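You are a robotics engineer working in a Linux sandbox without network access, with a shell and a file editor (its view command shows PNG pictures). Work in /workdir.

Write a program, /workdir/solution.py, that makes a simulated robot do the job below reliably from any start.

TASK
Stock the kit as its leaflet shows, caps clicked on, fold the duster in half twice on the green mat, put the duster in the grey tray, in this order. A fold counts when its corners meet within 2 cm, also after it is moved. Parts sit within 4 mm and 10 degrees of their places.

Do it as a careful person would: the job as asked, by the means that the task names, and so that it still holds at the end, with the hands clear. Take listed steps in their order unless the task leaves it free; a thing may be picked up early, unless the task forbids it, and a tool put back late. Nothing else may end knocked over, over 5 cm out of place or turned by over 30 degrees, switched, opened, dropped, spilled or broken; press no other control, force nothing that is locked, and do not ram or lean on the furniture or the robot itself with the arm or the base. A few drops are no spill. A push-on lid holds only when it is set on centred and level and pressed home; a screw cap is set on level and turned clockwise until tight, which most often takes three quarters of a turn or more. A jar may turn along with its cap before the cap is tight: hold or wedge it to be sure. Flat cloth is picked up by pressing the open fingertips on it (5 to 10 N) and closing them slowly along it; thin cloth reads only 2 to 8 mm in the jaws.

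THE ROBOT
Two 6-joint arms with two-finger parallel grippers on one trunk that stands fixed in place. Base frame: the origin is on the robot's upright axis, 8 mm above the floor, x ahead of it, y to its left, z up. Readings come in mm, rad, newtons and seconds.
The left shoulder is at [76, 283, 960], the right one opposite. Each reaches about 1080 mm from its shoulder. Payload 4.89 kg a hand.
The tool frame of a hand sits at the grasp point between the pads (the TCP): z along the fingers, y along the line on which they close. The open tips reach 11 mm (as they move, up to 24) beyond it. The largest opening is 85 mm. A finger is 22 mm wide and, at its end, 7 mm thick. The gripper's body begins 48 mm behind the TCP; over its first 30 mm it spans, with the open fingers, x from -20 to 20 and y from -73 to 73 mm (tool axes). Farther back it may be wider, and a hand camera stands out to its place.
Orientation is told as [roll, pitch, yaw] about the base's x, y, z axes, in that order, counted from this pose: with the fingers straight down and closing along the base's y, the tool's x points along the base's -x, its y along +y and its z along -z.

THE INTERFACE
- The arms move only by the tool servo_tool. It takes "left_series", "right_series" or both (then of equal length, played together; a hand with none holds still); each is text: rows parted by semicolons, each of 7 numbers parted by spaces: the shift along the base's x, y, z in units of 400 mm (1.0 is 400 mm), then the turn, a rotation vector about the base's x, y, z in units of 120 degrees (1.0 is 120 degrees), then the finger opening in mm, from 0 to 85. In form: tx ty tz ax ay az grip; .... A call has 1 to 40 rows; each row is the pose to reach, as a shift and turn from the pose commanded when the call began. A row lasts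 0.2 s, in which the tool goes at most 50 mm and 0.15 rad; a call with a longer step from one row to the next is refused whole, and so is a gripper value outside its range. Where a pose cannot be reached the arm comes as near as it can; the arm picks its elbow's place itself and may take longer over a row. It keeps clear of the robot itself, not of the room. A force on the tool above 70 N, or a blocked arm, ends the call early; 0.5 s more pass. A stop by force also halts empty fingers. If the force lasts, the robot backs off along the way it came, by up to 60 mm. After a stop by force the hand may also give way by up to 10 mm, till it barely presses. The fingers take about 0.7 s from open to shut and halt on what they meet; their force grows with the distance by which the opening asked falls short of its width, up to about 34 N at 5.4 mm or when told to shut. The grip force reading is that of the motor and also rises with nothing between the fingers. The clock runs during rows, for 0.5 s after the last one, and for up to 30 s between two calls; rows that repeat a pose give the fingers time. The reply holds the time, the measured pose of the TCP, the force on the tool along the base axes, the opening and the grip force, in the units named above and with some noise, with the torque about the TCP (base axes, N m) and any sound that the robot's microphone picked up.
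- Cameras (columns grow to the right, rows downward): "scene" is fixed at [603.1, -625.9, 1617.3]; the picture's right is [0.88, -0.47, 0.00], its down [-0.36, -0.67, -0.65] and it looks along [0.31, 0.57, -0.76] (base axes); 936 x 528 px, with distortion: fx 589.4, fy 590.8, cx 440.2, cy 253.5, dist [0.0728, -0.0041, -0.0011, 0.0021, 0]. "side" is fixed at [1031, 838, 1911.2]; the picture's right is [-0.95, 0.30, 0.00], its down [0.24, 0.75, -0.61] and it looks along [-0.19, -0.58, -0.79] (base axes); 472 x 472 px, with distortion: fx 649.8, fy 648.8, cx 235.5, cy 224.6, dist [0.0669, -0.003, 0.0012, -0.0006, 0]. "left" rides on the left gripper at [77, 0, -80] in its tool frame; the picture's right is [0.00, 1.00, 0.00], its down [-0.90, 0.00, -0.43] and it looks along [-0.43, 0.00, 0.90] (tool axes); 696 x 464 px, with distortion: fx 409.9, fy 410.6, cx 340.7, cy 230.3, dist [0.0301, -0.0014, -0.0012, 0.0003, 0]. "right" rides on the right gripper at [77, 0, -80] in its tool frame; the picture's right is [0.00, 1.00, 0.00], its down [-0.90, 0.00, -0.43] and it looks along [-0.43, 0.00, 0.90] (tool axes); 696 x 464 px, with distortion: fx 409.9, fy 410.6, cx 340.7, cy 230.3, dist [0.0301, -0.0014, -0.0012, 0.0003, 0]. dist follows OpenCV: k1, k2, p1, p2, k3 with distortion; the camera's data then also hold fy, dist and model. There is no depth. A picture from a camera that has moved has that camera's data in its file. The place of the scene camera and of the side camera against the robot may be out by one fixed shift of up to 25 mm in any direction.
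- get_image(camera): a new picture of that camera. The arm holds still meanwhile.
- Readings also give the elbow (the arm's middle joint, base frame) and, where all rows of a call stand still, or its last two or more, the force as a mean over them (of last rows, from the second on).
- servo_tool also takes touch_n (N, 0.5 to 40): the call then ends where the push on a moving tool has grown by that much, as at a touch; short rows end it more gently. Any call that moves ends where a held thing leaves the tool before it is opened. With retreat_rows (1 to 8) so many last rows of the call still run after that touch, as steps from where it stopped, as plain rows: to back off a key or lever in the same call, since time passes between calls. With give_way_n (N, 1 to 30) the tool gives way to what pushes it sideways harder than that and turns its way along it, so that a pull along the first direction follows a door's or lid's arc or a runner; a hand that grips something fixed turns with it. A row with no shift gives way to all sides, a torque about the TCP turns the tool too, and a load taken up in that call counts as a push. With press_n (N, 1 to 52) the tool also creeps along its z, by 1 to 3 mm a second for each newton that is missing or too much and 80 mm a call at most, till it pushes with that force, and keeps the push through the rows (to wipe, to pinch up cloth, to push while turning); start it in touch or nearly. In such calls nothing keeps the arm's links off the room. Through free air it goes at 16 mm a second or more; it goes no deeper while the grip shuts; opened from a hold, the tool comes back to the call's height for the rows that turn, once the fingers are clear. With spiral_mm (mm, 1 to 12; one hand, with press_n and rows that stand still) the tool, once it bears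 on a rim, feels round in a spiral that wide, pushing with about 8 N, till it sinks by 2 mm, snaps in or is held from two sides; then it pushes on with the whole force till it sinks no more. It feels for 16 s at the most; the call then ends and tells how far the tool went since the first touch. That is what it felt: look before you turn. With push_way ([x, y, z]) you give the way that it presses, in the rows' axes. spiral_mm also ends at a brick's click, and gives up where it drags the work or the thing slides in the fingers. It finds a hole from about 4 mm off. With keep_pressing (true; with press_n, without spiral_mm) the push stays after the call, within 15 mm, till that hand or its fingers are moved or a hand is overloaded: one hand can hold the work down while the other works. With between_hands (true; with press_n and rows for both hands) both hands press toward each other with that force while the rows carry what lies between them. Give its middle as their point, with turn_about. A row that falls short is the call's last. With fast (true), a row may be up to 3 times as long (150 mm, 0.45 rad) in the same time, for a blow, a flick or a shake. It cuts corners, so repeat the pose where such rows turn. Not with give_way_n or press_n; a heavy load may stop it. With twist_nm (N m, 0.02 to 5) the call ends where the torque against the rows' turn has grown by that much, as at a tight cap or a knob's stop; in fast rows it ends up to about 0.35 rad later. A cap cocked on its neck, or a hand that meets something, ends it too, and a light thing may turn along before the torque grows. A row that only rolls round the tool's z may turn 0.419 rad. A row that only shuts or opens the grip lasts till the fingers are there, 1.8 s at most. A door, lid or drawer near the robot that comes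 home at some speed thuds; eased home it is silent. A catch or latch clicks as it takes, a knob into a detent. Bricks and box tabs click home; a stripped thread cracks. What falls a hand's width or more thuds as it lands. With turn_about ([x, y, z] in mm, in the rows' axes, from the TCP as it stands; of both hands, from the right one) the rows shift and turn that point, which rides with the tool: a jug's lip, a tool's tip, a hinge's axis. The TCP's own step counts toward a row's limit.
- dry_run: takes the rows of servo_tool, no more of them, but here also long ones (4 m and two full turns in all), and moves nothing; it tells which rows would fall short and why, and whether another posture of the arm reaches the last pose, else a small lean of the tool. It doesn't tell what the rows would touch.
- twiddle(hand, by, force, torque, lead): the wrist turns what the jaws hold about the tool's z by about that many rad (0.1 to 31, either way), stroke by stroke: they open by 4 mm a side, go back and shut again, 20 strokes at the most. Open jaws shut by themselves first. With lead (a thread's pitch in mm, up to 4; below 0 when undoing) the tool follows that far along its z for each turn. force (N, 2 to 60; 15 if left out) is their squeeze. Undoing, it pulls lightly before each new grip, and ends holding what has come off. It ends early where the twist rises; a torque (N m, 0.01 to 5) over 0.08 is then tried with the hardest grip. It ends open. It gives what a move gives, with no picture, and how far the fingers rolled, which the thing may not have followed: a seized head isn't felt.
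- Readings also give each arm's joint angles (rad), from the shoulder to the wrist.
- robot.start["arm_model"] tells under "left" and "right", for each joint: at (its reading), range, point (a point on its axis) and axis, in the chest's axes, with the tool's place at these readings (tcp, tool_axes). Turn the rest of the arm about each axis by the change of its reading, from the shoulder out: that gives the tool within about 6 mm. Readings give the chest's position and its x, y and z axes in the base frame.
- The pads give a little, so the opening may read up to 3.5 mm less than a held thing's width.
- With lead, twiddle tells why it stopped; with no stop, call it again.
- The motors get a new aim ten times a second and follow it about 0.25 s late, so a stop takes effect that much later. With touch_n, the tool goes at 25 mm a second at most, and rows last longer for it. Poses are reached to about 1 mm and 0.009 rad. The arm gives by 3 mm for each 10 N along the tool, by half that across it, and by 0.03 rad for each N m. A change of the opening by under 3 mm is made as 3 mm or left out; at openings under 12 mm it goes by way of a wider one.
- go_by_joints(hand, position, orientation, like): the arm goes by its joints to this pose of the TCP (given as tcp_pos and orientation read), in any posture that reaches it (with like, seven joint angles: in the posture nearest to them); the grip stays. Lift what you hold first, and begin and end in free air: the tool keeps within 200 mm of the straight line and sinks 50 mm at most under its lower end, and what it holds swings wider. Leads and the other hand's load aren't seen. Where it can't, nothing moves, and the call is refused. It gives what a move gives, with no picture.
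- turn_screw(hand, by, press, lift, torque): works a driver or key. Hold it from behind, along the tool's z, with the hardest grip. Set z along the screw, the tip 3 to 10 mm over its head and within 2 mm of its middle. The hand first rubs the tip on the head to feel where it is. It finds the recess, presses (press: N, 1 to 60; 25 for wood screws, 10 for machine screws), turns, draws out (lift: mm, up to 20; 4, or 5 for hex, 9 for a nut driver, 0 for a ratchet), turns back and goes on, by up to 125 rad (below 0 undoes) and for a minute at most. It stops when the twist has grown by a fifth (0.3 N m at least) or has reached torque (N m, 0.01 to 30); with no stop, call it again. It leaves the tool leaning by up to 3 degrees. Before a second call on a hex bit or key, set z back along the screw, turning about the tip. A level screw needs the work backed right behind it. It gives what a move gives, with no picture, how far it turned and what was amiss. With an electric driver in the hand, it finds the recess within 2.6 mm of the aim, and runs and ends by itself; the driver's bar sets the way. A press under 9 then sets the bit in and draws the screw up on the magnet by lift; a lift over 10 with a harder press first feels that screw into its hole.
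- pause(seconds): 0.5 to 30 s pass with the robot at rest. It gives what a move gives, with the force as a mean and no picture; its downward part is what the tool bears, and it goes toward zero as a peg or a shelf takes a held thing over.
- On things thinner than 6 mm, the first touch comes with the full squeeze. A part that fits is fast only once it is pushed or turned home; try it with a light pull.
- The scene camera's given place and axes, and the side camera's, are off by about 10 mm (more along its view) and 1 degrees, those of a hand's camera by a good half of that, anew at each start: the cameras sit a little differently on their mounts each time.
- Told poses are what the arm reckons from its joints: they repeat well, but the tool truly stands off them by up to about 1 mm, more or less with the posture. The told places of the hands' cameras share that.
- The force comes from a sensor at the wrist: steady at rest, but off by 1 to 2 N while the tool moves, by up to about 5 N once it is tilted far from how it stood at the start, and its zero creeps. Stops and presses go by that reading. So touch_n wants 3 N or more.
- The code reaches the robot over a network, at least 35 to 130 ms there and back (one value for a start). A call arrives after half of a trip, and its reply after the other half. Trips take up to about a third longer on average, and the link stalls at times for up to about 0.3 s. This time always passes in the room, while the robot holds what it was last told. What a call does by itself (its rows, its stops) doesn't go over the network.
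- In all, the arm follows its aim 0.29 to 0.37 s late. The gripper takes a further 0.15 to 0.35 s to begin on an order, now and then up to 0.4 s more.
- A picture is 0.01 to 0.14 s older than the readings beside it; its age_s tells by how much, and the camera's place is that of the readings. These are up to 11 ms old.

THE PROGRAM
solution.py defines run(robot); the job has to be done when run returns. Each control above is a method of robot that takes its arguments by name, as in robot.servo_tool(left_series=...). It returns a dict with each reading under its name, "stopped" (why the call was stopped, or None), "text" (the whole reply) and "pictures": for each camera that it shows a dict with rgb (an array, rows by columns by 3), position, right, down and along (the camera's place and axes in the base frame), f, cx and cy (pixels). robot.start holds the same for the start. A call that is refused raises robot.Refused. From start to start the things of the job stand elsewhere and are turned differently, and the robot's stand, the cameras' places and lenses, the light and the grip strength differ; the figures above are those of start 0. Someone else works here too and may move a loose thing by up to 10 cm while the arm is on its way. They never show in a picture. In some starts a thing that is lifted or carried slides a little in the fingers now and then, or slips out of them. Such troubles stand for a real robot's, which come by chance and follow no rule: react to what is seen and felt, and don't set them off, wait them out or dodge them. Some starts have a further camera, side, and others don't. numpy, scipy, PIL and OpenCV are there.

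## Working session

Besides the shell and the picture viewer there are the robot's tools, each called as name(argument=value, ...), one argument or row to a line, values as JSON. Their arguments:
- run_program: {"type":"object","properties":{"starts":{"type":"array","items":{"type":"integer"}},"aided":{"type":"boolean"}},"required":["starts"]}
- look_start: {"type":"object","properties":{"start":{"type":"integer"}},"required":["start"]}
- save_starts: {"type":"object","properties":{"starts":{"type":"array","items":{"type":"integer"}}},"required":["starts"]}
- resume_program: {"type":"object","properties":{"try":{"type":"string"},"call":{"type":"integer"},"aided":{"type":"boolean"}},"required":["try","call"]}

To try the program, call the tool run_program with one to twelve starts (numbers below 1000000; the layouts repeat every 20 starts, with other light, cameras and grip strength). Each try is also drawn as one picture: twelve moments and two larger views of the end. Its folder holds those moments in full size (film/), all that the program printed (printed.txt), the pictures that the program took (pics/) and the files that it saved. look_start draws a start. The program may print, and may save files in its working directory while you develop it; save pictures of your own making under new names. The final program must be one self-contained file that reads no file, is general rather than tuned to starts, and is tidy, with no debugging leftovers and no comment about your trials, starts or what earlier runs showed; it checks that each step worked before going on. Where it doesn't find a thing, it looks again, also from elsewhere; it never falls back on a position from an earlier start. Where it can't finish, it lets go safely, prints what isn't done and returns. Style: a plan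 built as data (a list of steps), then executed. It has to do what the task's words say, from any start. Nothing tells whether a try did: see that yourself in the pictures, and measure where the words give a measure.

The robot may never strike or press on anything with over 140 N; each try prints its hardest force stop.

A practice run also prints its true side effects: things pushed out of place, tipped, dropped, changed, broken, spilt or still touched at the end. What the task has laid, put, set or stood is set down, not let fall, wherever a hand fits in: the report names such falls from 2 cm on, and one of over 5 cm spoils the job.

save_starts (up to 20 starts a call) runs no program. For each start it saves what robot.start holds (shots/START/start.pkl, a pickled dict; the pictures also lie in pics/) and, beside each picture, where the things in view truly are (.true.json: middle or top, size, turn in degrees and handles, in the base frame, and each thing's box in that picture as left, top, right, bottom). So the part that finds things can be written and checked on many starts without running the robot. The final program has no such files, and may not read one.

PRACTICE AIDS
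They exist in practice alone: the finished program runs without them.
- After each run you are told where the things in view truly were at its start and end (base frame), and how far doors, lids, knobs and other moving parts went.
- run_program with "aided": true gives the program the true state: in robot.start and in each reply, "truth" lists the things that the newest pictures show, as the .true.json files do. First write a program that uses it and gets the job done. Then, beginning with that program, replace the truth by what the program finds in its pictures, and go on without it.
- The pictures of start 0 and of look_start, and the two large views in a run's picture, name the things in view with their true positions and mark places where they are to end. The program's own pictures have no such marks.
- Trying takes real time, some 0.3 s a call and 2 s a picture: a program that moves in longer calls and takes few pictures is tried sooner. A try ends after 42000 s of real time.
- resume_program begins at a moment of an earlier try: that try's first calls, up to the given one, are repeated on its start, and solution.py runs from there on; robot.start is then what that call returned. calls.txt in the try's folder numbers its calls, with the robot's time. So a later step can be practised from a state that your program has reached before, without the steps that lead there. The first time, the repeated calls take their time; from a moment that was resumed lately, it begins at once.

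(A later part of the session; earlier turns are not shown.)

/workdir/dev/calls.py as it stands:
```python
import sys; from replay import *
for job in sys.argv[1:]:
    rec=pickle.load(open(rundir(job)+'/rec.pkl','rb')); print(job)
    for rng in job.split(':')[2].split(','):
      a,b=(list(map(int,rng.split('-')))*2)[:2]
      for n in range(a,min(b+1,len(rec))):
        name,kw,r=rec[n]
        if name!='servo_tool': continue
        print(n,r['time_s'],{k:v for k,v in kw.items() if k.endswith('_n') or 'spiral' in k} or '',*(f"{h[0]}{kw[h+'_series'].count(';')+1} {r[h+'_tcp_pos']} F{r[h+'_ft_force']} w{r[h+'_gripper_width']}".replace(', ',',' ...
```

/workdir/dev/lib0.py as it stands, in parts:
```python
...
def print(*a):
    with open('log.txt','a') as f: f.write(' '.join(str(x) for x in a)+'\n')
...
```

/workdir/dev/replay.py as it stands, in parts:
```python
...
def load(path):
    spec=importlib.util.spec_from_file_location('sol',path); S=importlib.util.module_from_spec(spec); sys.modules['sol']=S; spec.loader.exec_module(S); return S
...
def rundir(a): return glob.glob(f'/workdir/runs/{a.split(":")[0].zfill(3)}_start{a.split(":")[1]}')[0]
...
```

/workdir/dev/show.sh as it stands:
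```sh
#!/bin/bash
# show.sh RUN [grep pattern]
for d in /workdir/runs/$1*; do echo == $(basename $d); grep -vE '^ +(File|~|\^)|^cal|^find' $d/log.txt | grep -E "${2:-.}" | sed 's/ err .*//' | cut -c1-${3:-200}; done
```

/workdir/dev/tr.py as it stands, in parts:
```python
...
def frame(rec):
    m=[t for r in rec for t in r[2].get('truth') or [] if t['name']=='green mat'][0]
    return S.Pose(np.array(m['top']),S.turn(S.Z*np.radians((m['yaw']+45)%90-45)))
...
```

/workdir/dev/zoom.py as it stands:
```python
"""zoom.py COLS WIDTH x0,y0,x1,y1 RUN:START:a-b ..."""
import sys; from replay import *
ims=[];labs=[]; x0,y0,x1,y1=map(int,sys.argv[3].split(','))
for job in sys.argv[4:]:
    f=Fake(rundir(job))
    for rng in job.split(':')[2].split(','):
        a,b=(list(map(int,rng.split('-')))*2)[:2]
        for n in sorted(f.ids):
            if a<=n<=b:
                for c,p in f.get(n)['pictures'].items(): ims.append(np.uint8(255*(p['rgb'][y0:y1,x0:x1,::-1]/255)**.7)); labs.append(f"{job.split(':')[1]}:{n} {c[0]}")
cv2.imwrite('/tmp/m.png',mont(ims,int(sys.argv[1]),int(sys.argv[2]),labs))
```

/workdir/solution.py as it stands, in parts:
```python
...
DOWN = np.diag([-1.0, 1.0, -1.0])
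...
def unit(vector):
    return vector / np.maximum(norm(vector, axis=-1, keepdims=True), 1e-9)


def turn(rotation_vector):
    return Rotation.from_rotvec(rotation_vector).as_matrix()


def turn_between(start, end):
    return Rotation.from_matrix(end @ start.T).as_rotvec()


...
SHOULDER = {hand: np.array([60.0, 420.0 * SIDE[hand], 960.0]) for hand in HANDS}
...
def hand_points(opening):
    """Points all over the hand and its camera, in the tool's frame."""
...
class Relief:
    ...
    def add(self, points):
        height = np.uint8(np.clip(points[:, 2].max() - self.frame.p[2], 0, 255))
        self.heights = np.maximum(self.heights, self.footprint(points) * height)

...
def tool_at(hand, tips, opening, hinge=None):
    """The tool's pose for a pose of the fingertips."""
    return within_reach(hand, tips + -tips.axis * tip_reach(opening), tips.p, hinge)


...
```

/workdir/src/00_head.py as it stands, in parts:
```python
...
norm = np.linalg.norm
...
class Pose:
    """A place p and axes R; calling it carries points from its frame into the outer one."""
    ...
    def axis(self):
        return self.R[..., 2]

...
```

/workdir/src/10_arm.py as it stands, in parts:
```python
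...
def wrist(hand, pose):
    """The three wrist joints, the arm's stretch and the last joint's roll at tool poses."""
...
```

run_program(
  starts=[1,9,13,15],
  aided=true,
)

```text
start 1: the program ran to its end; ended at 242 s after 129 calls; force stops 0; side effects: none; picture: runs/040_start1/film.png
truly, at the start (base frame, mm): contact cleaner bottle middle [485.0, 470.0, 781.0], turned 19.0 degrees; screen cleaner bottle middle [426.0, 365.0, 781.0], turned 105.0 degrees; swab tube middle [719.0, 436.0, 781.0], turned 166.0 degrees; soft brush middle [657.0, 338.0, 799.0], turned -74.0 degrees; brass brush middle [715.0, 355.0, 799.0], turned -74.0 degrees; contact pen middle [773.0, 372.0, 796.0], turned -74.0 degrees; bottle cap middle [758.0, 480.0, 750.0], turned -77.0 degrees; bottle cap middle [663.0, 447.0, 750.0], turned 92.0 degrees; bottle cap middle [477.0, 319.0, 750.0], turned 87.0 degrees; pen cap middle [581.0, 407.0, 750.0], turned 158.0 degrees; duster middle [745.0, -162.0, 743.0], its own corners [[536.0, -59.0, 743.0], [633.0, -371.0, 742.0], [950.0, -260.0, 743.0], [858.0, 28.0, 742.0]], 96% lying open; green mat top [731.0, -179.0, 742.0], turned -83.0 degrees; grey tray top [621.0, 170.0, 745.0], turned -83.0 degrees; small microphone middle [590.0, 585.0, 756.0], turned -81.0 degrees; tall battery pack middle [603.0, 707.0, 803.0], turned -83.0 degrees; small microphone middle [479.0, 570.0, 756.0], turned -86.0 degrees
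truly, at the end (base frame, mm): contact cleaner bottle middle [485.0, 470.0, 781.0], turned 19.0 degrees; screen cleaner bottle middle [426.0, 365.0, 781.0], turned 105.0 degrees; swab tube middle [719.0, 436.0, 781.0], turned 166.0 degrees; soft brush middle [657.0, 338.0, 799.0], turned -74.0 degrees; brass brush middle [715.0, 355.0, 799.0], turned -74.0 degrees; contact pen middle [773.0, 372.0, 796.0], turned -74.0 degrees; bottle cap middle [758.0, 480.0, 750.0], turned -77.0 degrees; bottle cap middle [663.0, 447.0, 750.0], turned 92.0 degrees; bottle cap middle [477.0, 319.0, 750.0], turned 87.0 degrees; pen cap middle [581.0, 407.0, 750.0], turned 158.0 degrees; duster middle [617.0, -176.0, 747.0], its own corners [[570.0, -12.0, 744.0], [556.0, -341.0, 743.0], [544.0, -335.0, 742.0], [550.0, -8.0, 743.0]], 47% lying open; green mat top [731.0, -179.0, 742.0], turned -83.0 degrees; grey tray top [621.0, 170.0, 745.0], turned -83.0 degrees; cleaning kit middle [653.0, 174.0, 761.0], turned -83.0 degrees; small microphone middle [479.0, 570.0, 756.0], turned -86.0 degrees; spare battery pack middle [448.0, 687.0, 784.0], turned -83.0 degrees

start 9: the program ran to its end; ended at 253 s after 129 calls; force stops 0; side effects: none; picture: runs/040_start9/film.png
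truly, at the start (base frame, mm): contact cleaner bottle middle [551.0, 515.0, 783.0], turned -86.0 degrees; screen cleaner bottle middle [501.0, 499.0, 783.0], turned 10.0 degrees; swab tube middle [519.0, 392.0, 783.0], turned -78.0 degrees; soft brush middle [656.0, 417.0, 801.0], turned -82.0 degrees; brass brush middle [716.0, 425.0, 801.0], turned -82.0 degrees; contact pen middle [775.0, 434.0, 798.0], turned -82.0 degrees; bottle cap middle [563.0, 398.0, 752.0], turned 105.0 degrees; bottle cap middle [408.0, 427.0, 752.0], turned -106.0 degrees; bottle cap middle [701.0, 535.0, 752.0], turned 58.0 degrees; pen cap middle [391.0, 488.0, 752.0], turned 22.0 degrees; duster middle [684.0, -113.0, 745.0], its own corners [[473.0, -15.0, 745.0], [578.0, -325.0, 744.0], [891.0, -205.0, 744.0], [792.0, 80.0, 744.0]], 96% lying open; green mat top [690.0, -104.0, 743.0], turned -83.0 degrees; grey tray top [583.0, 246.0, 747.0], turned -83.0 degrees; small microphone middle [445.0, 648.0, 757.0], turned -86.0 degrees; small microphone middle [556.0, 661.0, 757.0], turned -81.0 degrees; spare battery pack middle [468.0, 771.0, 786.0], turned -83.0 degrees
truly, at the end (base frame, mm): contact cleaner bottle middle [551.0, 515.0, 783.0], turned -86.0 degrees; screen cleaner bottle middle [501.0, 499.0, 783.0], turned 10.0 degrees; swab tube middle [519.0, 392.0, 783.0], turned -78.0 degrees; soft brush middle [656.0, 417.0, 801.0], turned -82.0 degrees; brass brush middle [716.0, 425.0, 801.0], turned -82.0 degrees; contact pen middle [775.0, 434.0, 798.0], turned -82.0 degrees; bottle cap middle [563.0, 398.0, 752.0], turned 105.0 degrees; bottle cap middle [408.0, 427.0, 752.0], turned -106.0 degrees; bottle cap middle [701.0, 535.0, 752.0], turned 58.0 degrees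; pen cap middle [391.0, 488.0, 752.0], turned 22.0 degrees; duster middle [575.0, -93.0, 748.0], its own corners [[511.0, 69.0, 746.0], [533.0, -262.0, 745.0], [510.0, -256.0, 744.0], [501.0, 71.0, 744.0]], 46% lying open; green mat top [690.0, -104.0, 743.0], turned -83.0 degrees; grey tray top [583.0, 246.0, 747.0], turned -83.0 degrees; cleaning kit middle [615.0, 250.0, 763.0], turned -83.0 degrees; small microphone middle [445.0, 648.0, 757.0], turned -86.0 degrees; small microphone middle [556.0, 661.0, 757.0], turned -81.0 degrees

start 13: the program ran to its end; ended at 219 s after 122 calls; force stops 0; side effects: none; picture: runs/040_start13/film.png
truly, at the start (base frame, mm): contact cleaner bottle middle [957.0, 414.0, 766.0], turned 115.0 degrees; screen cleaner bottle middle [807.0, 367.0, 766.0], turned -23.0 degrees; swab tube middle [1098.0, 319.0, 766.0], turned -154.0 degrees; soft brush middle [945.0, 252.0, 784.0], turned -97.0 degrees; brass brush middle [1004.0, 245.0, 784.0], turned -97.0 degrees; contact pen middle [1064.0, 237.0, 781.0], turned -97.0 degrees; bottle cap middle [914.0, 328.0, 735.0], turned 20.0 degrees; bottle cap middle [781.0, 437.0, 735.0], turned 105.0 degrees; bottle cap middle [789.0, 284.0, 735.0], turned -23.0 degrees; pen cap middle [1016.0, 309.0, 735.0], turned -173.0 degrees; duster middle [845.0, -266.0, 728.0], its own corners [[677.0, -105.0, 728.0], [675.0, -432.0, 727.0], [1011.0, -421.0, 728.0], [1010.0, -119.0, 727.0]], 97% lying open; green mat top [846.0, -266.0, 727.0], turned -100.0 degrees; grey tray top [846.0, 100.0, 730.0], turned -100.0 degrees; small microphone middle [831.0, 525.0, 741.0], turned -103.0 degrees; spare battery pack middle [837.0, 645.0, 769.0], turned -100.0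 degrees
truly, at the end (base frame, mm): contact cleaner bottle middle [957.0, 414.0, 766.0], turned 115.0 degrees; screen cleaner bottle middle [807.0, 367.0, 766.0], turned -23.0 degrees; swab tube middle [1098.0, 319.0, 766.0], turned -154.0 degrees; soft brush middle [945.0, 252.0, 784.0], turned -97.0 degrees; brass brush middle [1004.0, 245.0, 784.0], turned -97.0 degrees; contact pen middle [1064.0, 237.0, 781.0], turned -97.0 degrees; bottle cap middle [914.0, 328.0, 735.0], turned 20.0 degrees; bottle cap middle [781.0, 437.0, 735.0], turned 105.0 degrees; bottle cap middle [789.0, 284.0, 735.0], turned -23.0 degrees; pen cap middle [1016.0, 309.0, 735.0], turned -173.0 degrees; duster middle [735.0, -229.0, 731.0], its own corners [[730.0, -57.0, 729.0], [629.0, -372.0, 728.0], [622.0, -359.0, 727.0], [723.0, -48.0, 728.0]], 46% lying open; green mat top [846.0, -266.0, 727.0], turned -100.0 degrees; grey tray top [846.0, 100.0, 730.0], turned -100.0 degrees; cleaning kit middle [877.0, 94.0, 746.0], turned -100.0 degrees; brush holder middle [1004.0, 245.0, 740.0], turned -97.0 degrees; cleaning kit leaflet middle [1221.0, 108.0, 859.0], turned -101.0 degrees

start 15: the program ran to its end; ended at 241 s after 129 calls; force stops 0; side effects: none; picture: runs/040_start15/film.png
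truly, at the start (base frame, mm): contact cleaner bottle middle [660.0, 254.0, 767.0], turned -4.0 degrees; screen cleaner bottle middle [595.0, 168.0, 767.0], turned -52.0 degrees; swab tube middle [739.0, 215.0, 767.0], turned 67.0 degrees; soft brush middle [807.0, 264.0, 785.0], turned -89.0 degrees; brass brush middle [867.0, 266.0, 785.0], turned -89.0 degrees; contact pen middle [927.0, 267.0, 782.0], turned -89.0 degrees; bottle cap middle [644.0, 346.0, 736.0], turned 113.0 degrees; bottle cap middle [711.0, 392.0, 736.0], turned 151.0 degrees; bottle cap middle [785.0, 397.0, 736.0], turned -122.0 degrees; pen cap middle [999.0, 341.0, 736.0], turned -83.0 degrees; duster middle [907.0, -286.0, 729.0], its own corners [[698.0, -183.0, 729.0], [795.0, -496.0, 728.0], [1112.0, -384.0, 728.0], [1020.0, -97.0, 728.0]], 96% lying open; green mat top [896.0, -303.0, 727.0], turned -82.0 degrees; grey tray top [780.0, 44.0, 731.0], turned -82.0 degrees; small microphone middle [632.0, 442.0, 742.0], turned -85.0 degrees; spare battery pack middle [600.0, 559.0, 770.0], turned -82.0 degrees; cleaning kit middle [812.0, 49.0, 747.0], turned -82.0 degrees
truly, at the end (base frame, mm): contact cleaner bottle middle [660.0, 254.0, 767.0], turned -4.0 degrees; screen cleaner bottle middle [595.0, 168.0, 767.0], turned -52.0 degrees; swab tube middle [739.0, 215.0, 767.0], turned 67.0 degrees; soft brush middle [807.0, 264.0, 785.0], turned -89.0 degrees; brass brush middle [867.0, 266.0, 785.0], turned -89.0 degrees; contact pen middle [927.0, 267.0, 782.0], turned -89.0 degrees; bottle cap middle [644.0, 346.0, 736.0], turned 113.0 degrees; bottle cap middle [711.0, 392.0, 736.0], turned 151.0 degrees; bottle cap middle [785.0, 397.0, 736.0], turned -122.0 degrees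; pen cap middle [999.0, 341.0, 736.0], turned -83.0 degrees; duster middle [779.0, -297.0, 732.0], its own corners [[719.0, -135.0, 730.0], [724.0, -469.0, 730.0], [717.0, -460.0, 728.0], [704.0, -133.0, 729.0]], 47% lying open; green mat top [896.0, -303.0, 727.0], turned -82.0 degrees; grey tray top [780.0, 44.0, 731.0], turned -82.0 degrees; cleaning kit middle [812.0, 49.0, 747.0], turned -82.0 degrees; spare battery pack middle [651.0, 566.0, 770.0], turned -82.0 degrees; small microphone middle [632.0, 442.0, 742.0], turned -85.0 degrees
```

```bash
cd /workdir/dev; ./show.sh 040 "insp|TRIAL|FAIL|Setback|Error"
```

```text
== 040_start1
insp 64 own [[-196,205,5],[-202,-131,4],[-208,-127,2],[-200,201,2]] f1 7 7 all 336 top 14 open 0.5 sides [332,161,333,155]
TRIAL 73 inset 3 lean [ 0. -0.] w 7.5 2.0
TRIAL 86 inset 5 lean [ 0. -0.] w 6.8 1.6
TRIAL 99 inset 7 lean [ 0.01 -0.  ] w 8.1 2.0
TRIAL 112 inset -1 lean [ 0. -0.] w 3.6 3.2
TRIAL 125 inset 1 lean [ 0. -0.] w 7.2 1.6
== 040_start13
insp 64 own [[-196,204,4],[-197,-132,3],[-201,-129,1],[-200,199,2]] f1 7 6 all 336 top 12 open 0.5 sides [332,162,332,156]
TRIAL 73 inset -1 lean [-0.   -0.01] w 7.7 2.1
TRIAL 86 inset 1 lean [-0.  0.] w 7.3 2.4
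TRIAL 99 inset 3 lean [-0. -0.] w 7.3 1.8
TRIAL 112 inset 5 lean [0. 0.] w 3.5 2.4
FAIL 119 Traceback (most recent call last):
    raise Setback("the duster's edge is not where it should be")
<run_path>.Setback: the duster's edge is not where it should be
== 040_start15
insp 64 own [[-195,207,5],[-196,-131,4],[-200,-127,3],[-195,201,3]] f1 6 5 all 338 top 15 open 0.51 sides [335,161,329,158]
TRIAL 73 inset 7 lean [ 0.01 -0.01] w 7.6 7.3
TRIAL 86 inset -1 lean [0.01 0.  ] w 7.3 1.6
TRIAL 99 inset 1 lean [ 0. -0.] w 7.3 1.9
TRIAL 112 inset 3 lean [0. 0.] w 4.9 1.6
TRIAL 125 inset 5 lean [ 0.   -0.01] w 1.9 1.9
== 040_start9
insp 64 own [[-196,205,3],[-195,-132,2],[-200,-128,1],[-193,201,1]] f1 5 6 all 337 top 26 open 0.51 sides [335,156,335,149]
TRIAL 73 inset 3 lean [ 0.   -0.01] w 6.3 1.5
TRIAL 86 inset 5 lean [ 0. -0.] w 6.3 1.5
TRIAL 99 inset 7 lean [0.01 0.  ] w 6.0 2.1
TRIAL 112 inset -1 lean [-0.  0.] w 2.7 1.5
TRIAL 125 inset 1 lean [-0. -0.] w 6.9 1.5
```

```bash
cd /workdir/dev && python3 zoom.py 5 340 180,140,500,400 040:1:73,86,99,112,125 040:15:73,86,99,112,125 040:9:73,86,99,112,125; python3 calls.py 040:1:68-72 040:15:68-72,81-85
```

```text
040:1:68-72
68 135.4  r2 [696.8,-277.6,779.4] F[0.3,-0.1,0.3] w35.6 
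69 136.8 {'touch_n': 4} r1 [697.2,-277.5,766.8] F[-0.8,0.5,2.8] w35.6 stopped in row 1 (right hand): t
70 144.9 {'press_n': 7} r12 [697.3,-278.0,768.1] F[0.4,-0.7,6.9] w7.5 
71 146.3  r1 [696.4,-276.3,800.9] F[-0.4,0.0,0.2] w2.0 
040:15:68-72,81-85
68 133.0  r2 [864.8,-400.1,765.1] F[0.5,-0.2,0.6] w35.9 
69 134.6 {'touch_n': 4} r1 [864.9,-400.2,753.3] F[-0.5,0.2,2.3] w35.9 stopped in row 1 (right hand): t
70 142.9 {'press_n': 7} r12 [864.8,-400.4,754.0] F[1.7,-1.1,7.0] w7.6 
71 144.1  r1 [863.8,-399.1,785.7] F[0.2,0.1,-0.6] w7.3 
81 158.4  r2 [859.7,-343.6,764.9] F[0.1,-0.1,0.3] w35.9 
82 160.0 {'touch_n': 4} r1 [859.6,-343.9,752.7] F[-0.3,0.5,1.6] w35.9 stopped in row 1 (right hand): t
83 163.5 {'press_n': 7} r12 [860.1,-344.3,754.1] F[1.2,-2.0,6.9] w7.3 
84 165.2  r1 [859.2,-344.3,785.9] F[-0.2,-0.1,-0.9] w1.6 
```

View /tmp/m.png

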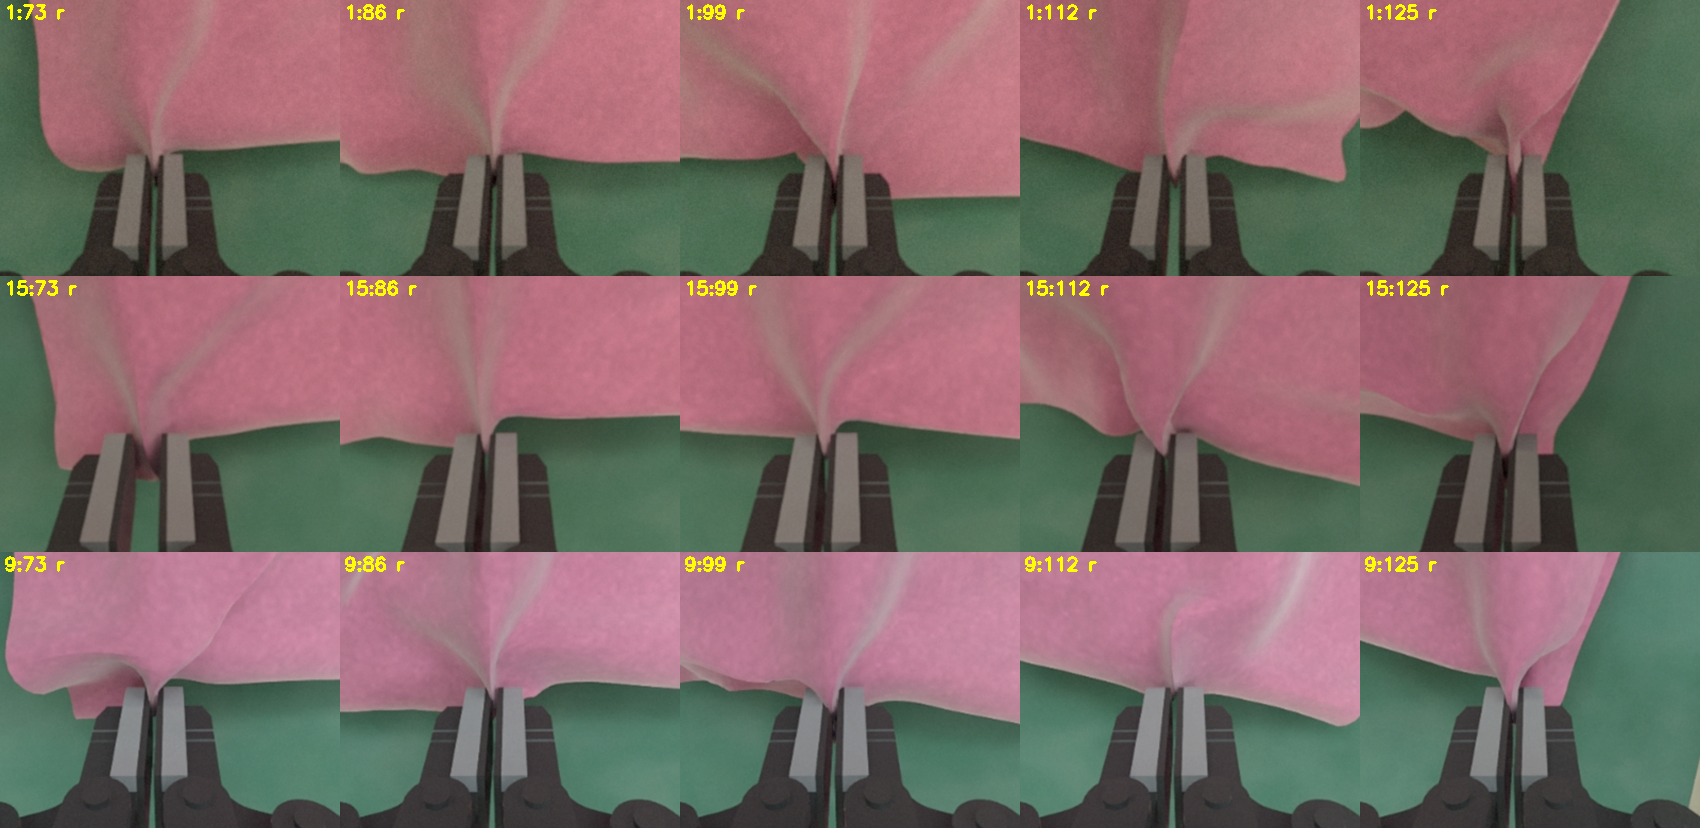

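```bash
cd /workdir/dev && cat > arms.py <<'E'
"""arms.py RUN:START:a-b : tool axes and wrist distances"""
import sys; from tr import *
np.set_printoptions(precision=2,suppress=True)
for job in sys.argv[1:]:
    rec=pickle.load(open(rundir(job)+'/rec.pkl','rb')); print(job); M=frame(rec)
    for rng in job.split(':')[2].split(','):
      a,b=(list(map(int,rng.split('-')))*2)[:2]
      for n in range(a,min(b+1,len(rec))):
        name,kw,r=rec[n]
        if name!='servo_tool': continue
        P={h:S.Pose(np.array(r[h+'_tcp_pos']),S.Rotation.from_euler('xyz',r[h+'_orientation']).as_matrix()@S.DOWN) for h in S.HANDS}
        W={h:np.vstack([r[h+'_elbow'],S.wrist(h,P[h])[0],P[h]([82,0,-100]),P[h]([0,0,-100])]) for h in P}
        L={h:np.vstack([np.linspace(a,b,8) for a,b in zip(W[h][[0,1,2,3,5]],W[h][[1,2,3,5,4]])]) for h in P}
        D=S.norm(L['left'][:,None]-L['right'],axis=2); i,j=np.unravel_index(D.argmin(),D.shape)
        print(n,*(f"{h[0]} {P[h].axis@M.R[:,:2]} s{S.wrist(h,P[h])[1]:.0f}" for h in P),'min',D.min().round(),i//8,j//8,'links',D[:24].min().round(),D[:,:24].min().round(),(r['stopped'] or '')[20:70])
E
python3 arms.py 039:15:138-144 038:13:79-95 038:18:79-89
```

```text
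039:15:138-144
138 l [0.37 0.01] s803 r [ 0. -0.] s690 min 116.0 3 4 links 130.0 130.0 ght hand): the force on the tool changed by as muc
139 l [0.37 0.01] s803 r [0. 0.] s689 min 116.0 3 4 links 131.0 131.0 
140 l [0.37 0.01] s805 r [-0.01  0.  ] s697 min 118.0 3 4 links 123.0 123.0 
143 l [0.38 0.  ] s801 r [0. 0.] s691 min 119.0 3 4 links 132.0 132.0 
144 l [ 0.37 -0.  ] s799 r [-0. -0.] s743 min 110.0 2 0 links 110.0 110.0 eft hand): the arm was blocked (arm near the other
038:13:79-95
79 l [ 0.37 -0.01] s667 r [ 0. -0.] s653 min 113.0 3 4 links 155.0 152.0 
80 l [ 0.37 -0.01] s667 r [ 0. -0.] s653 min 112.0 3 4 links 154.0 147.0 ght hand): the force on the tool changed by as muc
81 l [ 0.37 -0.01] s667 r [-0.01  0.  ] s655 min 113.0 3 4 links 156.0 150.0 
82 l [ 0.37 -0.01] s668 r [0. 0.] s657 min 113.0 3 4 links 154.0 149.0 
85 l [ 0.38 -0.  ] s775 r [ 0.   -0.01] s705 min 115.0 3 4 links 153.0 149.0 
87 l [0.37 0.  ] s633 r [-0.  0.] s775 min 114.0 3 4 links 163.0 157.0 
88 l [0.37 0.  ] s601 r [0.11 0.06] s806 min 201.0 3 4 links 235.0 221.0 
89 l [0. 0.] s456 r [0.11 0.06] s806 min 750.0 3 4 links 763.0 754.0 
90 l [0. 0.] s456 r [-0.14  0.  ] s734 min 703.0 1 4 links 703.0 717.0 
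93 l [0. 0.] s456 r [-0.07  0.04] s801 min 775.0 3 4 links 784.0 789.0 
038:18:79-89
79 l [0.37 0.01] s430 r [-0.    0.01] s562 min 110.0 3 4 links 153.0 150.0 
80 l [0.37 0.01] s430 r [-0.    0.01] s561 min 109.0 3 4 links 152.0 148.0 ght hand): the force on the tool changed by as muc
81 l [0.37 0.01] s430 r [-0. -0.] s563 min 111.0 3 4 links 153.0 147.0 
82 l [0.37 0.01] s434 r [-0.01  0.01] s569 min 110.0 3 4 links 153.0 148.0 
85 l [0.37 0.01] s553 r [ 0.01 -0.  ] s614 min 111.0 3 4 links 148.0 143.0 
87 l [0.37 0.  ] s326 r [-0. -0.] s691 min 111.0 3 4 links 164.0 159.0 
88 l [0.37 0.01] s335 r [-0. -0.] s762 min 210.0 3 4 links 259.0 248.0 
89 l [-0.   -0.01] s456 r [-0. -0.] s762 min 435.0 3 3 links 451.0 436.0 
```

```bash
cd /workdir/dev && cat t20.py; cat > t21.py <<'E'
import sys,json; from replay import *
S=load('/workdir/solution.py'); from sol import *
import warnings
def layouts():
    seen=set()
    for s in list(range(20))+list(range(40,60)):
        T=[]
        for f in glob.glob(f'/workdir/shots/{s}/pics/*.true.json'):
            t=json.load(open(f)); T+=t if isinstance(t,list) else t.get('things',t)
        fr=lambda n:[Pose(np.array(m['top']),turn(Z*np.radians((m['yaw']+45)%90-45))) for m in T if m['name']==n][0]
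        mat,kit=fr('green mat'),fr('grey tray')+-4*Z; key=tuple((mat.p/8).round())
        if key not in seen: seen.add(key); yield s,mat,kit
def elbow(h,first):
    d=first-SHOULDER[h]; L=min(norm(d),816); a=(425**2-392**2+L*L)/(2*L); u=unit(d)
    return SHOULDER[h]+u*a+unit(Z-u*u[2])*np.sqrt(max(425**2-a*a,0))
HP=hand_points(0)[::3]
from scipy.spatial.distance import cdist
def gaps(P):
    W={h:wrist(h,P[h])[0] for h in P}; W={h:np.vstack([elbow(h,w[0]),w,P[h]([0,0,-200])]) for h,w in W.items()}
    L={h:np.vstack([np.linspace(a,b,14) for a,b in zip(w,w[1:])]) for h,w in W.items()}
    return cdist(L['left'],L['right']).min(),cdist(P['left'](HP),P['right'](HP)).min()
if __name__=='__main__':
  roll=float(sys.argv[1]); lean=float(sys.argv[2])
  for s,mat,kit in layouts():
    Q=turn(Z*np.pi/2); out=[]
    for F,span,rl in ((mat@Pose(np.array([-125,35,0]),Q),150,0),(mat@Pose(np.array([-125,35,170]),Q),150,roll),(mat@Pose(np.array([-75,-44,170]),Q),150,roll),(mat@Pose(np.array([-75,186,12]),Q),150,roll),(mat@Pose(np.array([-75,176,8]),Q),130,0),(kit@Pose(np.array([-10,70,18]),Q),130,0)):
        up=mat.R@DOWN; a,l,_=mat.R.T
        T={'left':Pose(F([0,span/2,0]),turn(-a*rl)@turn(-l*lean)@up),'right':Pose(F([0,-span/2,0]),up)}
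        P={h:tool_at(h,T[h],0) for h in T}; g=gaps(P)
        out.append(f"{g[0]:.0f}/{g[1]:.0f}"+''.join(f" {h[0]}{x:.2f}" for h in P if (x:=norm(turn_between(T[h].R,P[h].R)))>.01))
    print(s,mat.p[:2].round().astype(int),' | '.join(out))
E
python3 t21.py 0.55 0.38
```

```text
from t18 import *
for s in sorted([*range(20),40,47,55,59],key=lambda s:(s%20,s)):
    kit,M,C=frames(s); A=kit.R@DOWN; B=turn(-kit.R[:,1]*.38)@A
    L=[lean('right',kit([50,56,14]),A,30),lean('right',kit([100,56,164]),A,30),lean('left',kit([-75,56,14]),B),lean('left',kit([-125,56,164]),B),lean('right',kit([62,-180,10]),A),lean('right',kit([112,-175,160]),A),lean('left',kit([-82,-400,170]),B)]
    print(f'{s:2d}',kit.p.astype(int)[:2],' '.join(f'{l:5.2f}' if abs(l)>.005 else '   . ' for l in L))
0 [ 854 -247] 146/43 | 199/54 | 193/54 | 211/54 | 132/24 | 117/6 r0.27
1 [ 731 -179] 146/43 | 200/54 | 192/54 | 214/54 | 133/24 | 151/24
2 [ 728 -202] 151/43 | 212/54 | 202/54 | 227/54 | 142/24 | 150/11 r0.12
3 [ 628 -344] 148/43 | 206/54 | 196/54 | 224/54 | 140/24 | 163/24
4 [727 -81] 147/43 | 202/54 | 194/54 | 215/54 | 134/24 | 137/10 r0.11
5 [690  63] 153/43 | 215/54 | 206/54 | 228/54 | 143/24 | 135/2 l0.10 r0.54
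6 [ 831 -250] 145/43 | 197/54 | 191/54 | 209/54 | 131/24 | 124/6 r0.15
7 [ 801 -260] 151/43 | 212/54 | 203/54 | 225/54 | 141/24 | 141/5 r0.32
8 [ 641 -282] 146/43 | 197/54 | 190/54 | 214/54 | 134/24 | 155/24
9 [ 690 -104] 149/43 | 209/54 | 199/54 | 223/54 | 139/24 | 149/13 r0.09
10 [ 695 -442] 145/43 | 195/54 | 189/54 | 211/54 | 132/24 | 151/24
11 [756 -78] 146/43 | 201/54 | 194/54 | 214/54 | 133/24 | 127/7 r0.19
12 [ 779 -134] 146/43 | 199/54 | 192/54 | 212/54 | 132/24 | 129/7 r0.14
13 [ 846 -266] 151/43 | 212/54 | 203/54 | 225/54 | 140/24 | 144/1 r0.51
14 [ 599 -330] 151/43 | 213/54 | 200/54 | 231/54 | 145/24 | 169/24
15 [ 896 -303] 136/43 | 188/54 | 184/54 | 198/54 | 127/24 | 117/11 r0.09
16 [ 707 -277] 150/43 | 211/54 | 201/54 | 226/54 | 141/24 | 161/24
17 [ 821 -191] 147/43 | 204/54 | 197/54 | 217/54 | 135/24 | 127/3 r0.33
18 [645 -25] 153/43 | 217/54 | 206/54 | 231/54 | 145/24 | 125/3 l0.14 r0.19
19 [ 834 -206] 145/43 | 197/54 | 191/54 | 209/54 | 131/24 | 118/8 r0.20
40 [ 753 -199] 148/43 | 205/54 | 197/54 | 219/54 | 137/24 | 144/13 r0.09
41 [ 731 -179] 146/43 | 200/54 | 192/54 | 214/54 | 133/24 | 151/24
43 [ 628 -344] 148/43 | 206/54 | 196/54 | 224/54 | 140/24 | 163/24
47 [ 604 -227] 155/43 | 220/54 | 207/54 | 236/54 | 150/24 | 171/24
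48 [ 641 -282] 146/43 | 197/54 | 190/54 | 214/54 | 134/24 | 155/24
50 [ 695 -442] 145/43 | 195/54 | 189/54 | 211/54 | 132/24 | 151/24
51 [756 -78] 146/43 | 201/54 | 194/54 | 214/54 | 133/24 | 128/7 r0.18
56 [ 707 -277] 150/43 | 211/54 | 201/54 | 226/54 | 141/24 | 161/24
59 [670 -72] 152/43 | 214/54 | 204/54 | 229/54 | 144/24 | 150/8 r0.16
```

```bash
cd /workdir/dev && cat > t22.py <<'E'
from t21 import *
for s,mat,kit in layouts():
    Q=turn(Z*np.pi/2); out=[]
    for F,span,rl,lean,rr in [(kit@Pose(np.array([-10,58,18]),Q),130,*v) for v in ((0,.38,0),(.3,.38,0),(.55,.38,0),(.55,.3,0),(.3,.38,.3))]+[(kit@Pose(np.array([-10,58,88]),Q),130,.3,.38,0),(kit@Pose(np.array([-10,58,168]),Q),230,.3,.38,0)]:
        up=mat.R@DOWN; a,l,_=mat.R.T
        T={'left':Pose(F([0,span/2,0]),turn(-a*rl)@turn(-l*lean)@up),'right':Pose(F([0,-span/2,0]),turn(a*rr)@up)}
        try: P={h:tool_at(h,T[h],0) for h in T}; g=gaps(P)
        except Setback as e: out.append(str(e)[4:9]); continue
        out.append(f"{g[0]:.0f}/{g[1]:.0f}"+''.join(f" {h[0]}{x:.2f}" for h in P if (x:=norm(turn_between(T[h].R,P[h].R)))>.01))
    if s in (0,5,7,13,15,17,18,19,59): print(s,kit.p[:2].round().astype(int),' | '.join(out))
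E
python3 t22.py; python3 arms.py 038:13:116-122 038:5:154-158; grep -h insp ../runs/038*/log.txt | cut -c1-90 | awk 'NR%3==0'
```

```text
0 [781 111] 116/4 r0.24 | 168/17 r0.24 | 215/16 r0.24 | 209/11 r0.24 | 222/35 r0.07 | 168/15 r0.26 | 216/89 r0.47
5 [542 397] 133/3 l0.09 r0.50 | 171/4 l0.15 r0.50 | 210/5 l0.16 r0.50 | 217/7 l0.06 r0.50 | 217/5 l0.15 r0.29 | 182/4 l0.08 r0.50 | 253/75 l0.04 r0.73
7 [795 106] 139/5 r0.28 | 191/16 r0.28 | 231/16 r0.28 | 220/11 r0.28 | 240/35 r0.08 | 191/14 r0.30 | 247/91 r0.50
13 [846 100] 141/5 r0.46 | 192/4 r0.46 | 228/6 r0.46 | 220/7 r0.46 | 240/17 r0.27 | 192/4 r0.47 | 251/78 r0.70
15 [780  44] 120/13 r0.07 | 156/15 r0.07 | 198/34 r0.07 | 190/27 r0.07 | 207/42 | 152/12 r0.10 | 194/90 r0.32
17 [751 168] 125/4 r0.29 | 179/13 r0.29 | 224/13 r0.29 | 215/7 r0.29 | 231/31 r0.11 | 179/11 r0.31 | 230/87 r0.52
18 [522 319] 127/1 l0.12 r0.15 | 159/6 l0.21 r0.15 | 188/4 l0.26 r0.15 | 194/7 l0.17 r0.15 | 206/22 l0.21 | 175/14 l0.13 r0.18 | 245/89 l0.07 r0.36
19 [733 145] 119/7 r0.17 | 166/16 r0.17 | 211/23 r0.17 | 206/17 r0.17 | 221/41 r0.01 | 165/17 r0.19 | 213/90 r0.40
59 [569 279] 151/11 r0.12 | 196/17 r0.12 | 230/27 l0.04 r0.12 | 225/24 r0.12 | 242/42 | 196/18 r0.15 | 254/98 r0.33
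038:13:116-122
116 l [ 0.37 -0.  ] s638 r [ 0.   -0.11] s784 min 103.0 3 4 links 148.0 145.0 
117 l [ 0.37 -0.  ] s638 r [ 0.   -0.11] s783 min 101.0 3 4 links 146.0 140.0 ght hand): the force on the tool changed by as muc
118 l [ 0.37 -0.  ] s638 r [ 0.01 -0.12] s775 min 99.0 3 4 links 145.0 139.0 
119 l [ 0.37 -0.  ] s638 r [0. 0.] s757 min 100.0 3 4 links 153.0 147.0 
120 l [0.37 0.03] s561 r [0.31 0.29] s805 min 82.0 3 4 links 151.0 135.0 
121 l [0.37 0.03] s530 r [0.49 0.43] s805 min 171.0 3 4 links 228.0 179.0 
122 l [ 0.01 -0.01] s454 r [0.49 0.43] s805 min 611.0 3 4 links 652.0 618.0 
038:5:154-158
154 l [ 0.37 -0.03] s303 r [-0.01 -0.12] s781 min 99.0 3 4 links 150.0 145.0 
155 l [ 0.37 -0.03] s303 r [0. 0.] s757 min 97.0 3 4 links 154.0 149.0 
156 l [0.29 0.03] s202 r [0.31 0.31] s805 min 72.0 3 4 links 145.0 132.0 
157 l [0.35 0.01] s200 r [0.49 0.46] s806 min 169.0 3 4 links 237.0 188.0 
158 l [0. 0.] s456 r [0.49 0.46] s806 min 238.0 3 3 links 304.0 244.0 
insp 125 own [[-152,261,5],[-145,258,10],[-147,247,8],[-157,253,5]] f1 10 11 all 15 top 21
insp 128 own [[-146,262,6],[-142,256,11],[-140,257,10],[-143,258,7]] f1 5 3 all 9 top 23 o
insp 119 own [[-157,274,5],[-160,271,10],[-159,265,8],[-170,270,5]] f1 13 6 all 13 top 29 
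insp 128 own [[-147,267,4],[-142,259,9],[-139,259,7],[-140,263,5]] f1 7 4 all 11 top 21 op
insp 164 own [[-146,258,5],[-142,258,12],[-126,246,21],[-131,246,16]] f1 22 22 all 28 top 
```

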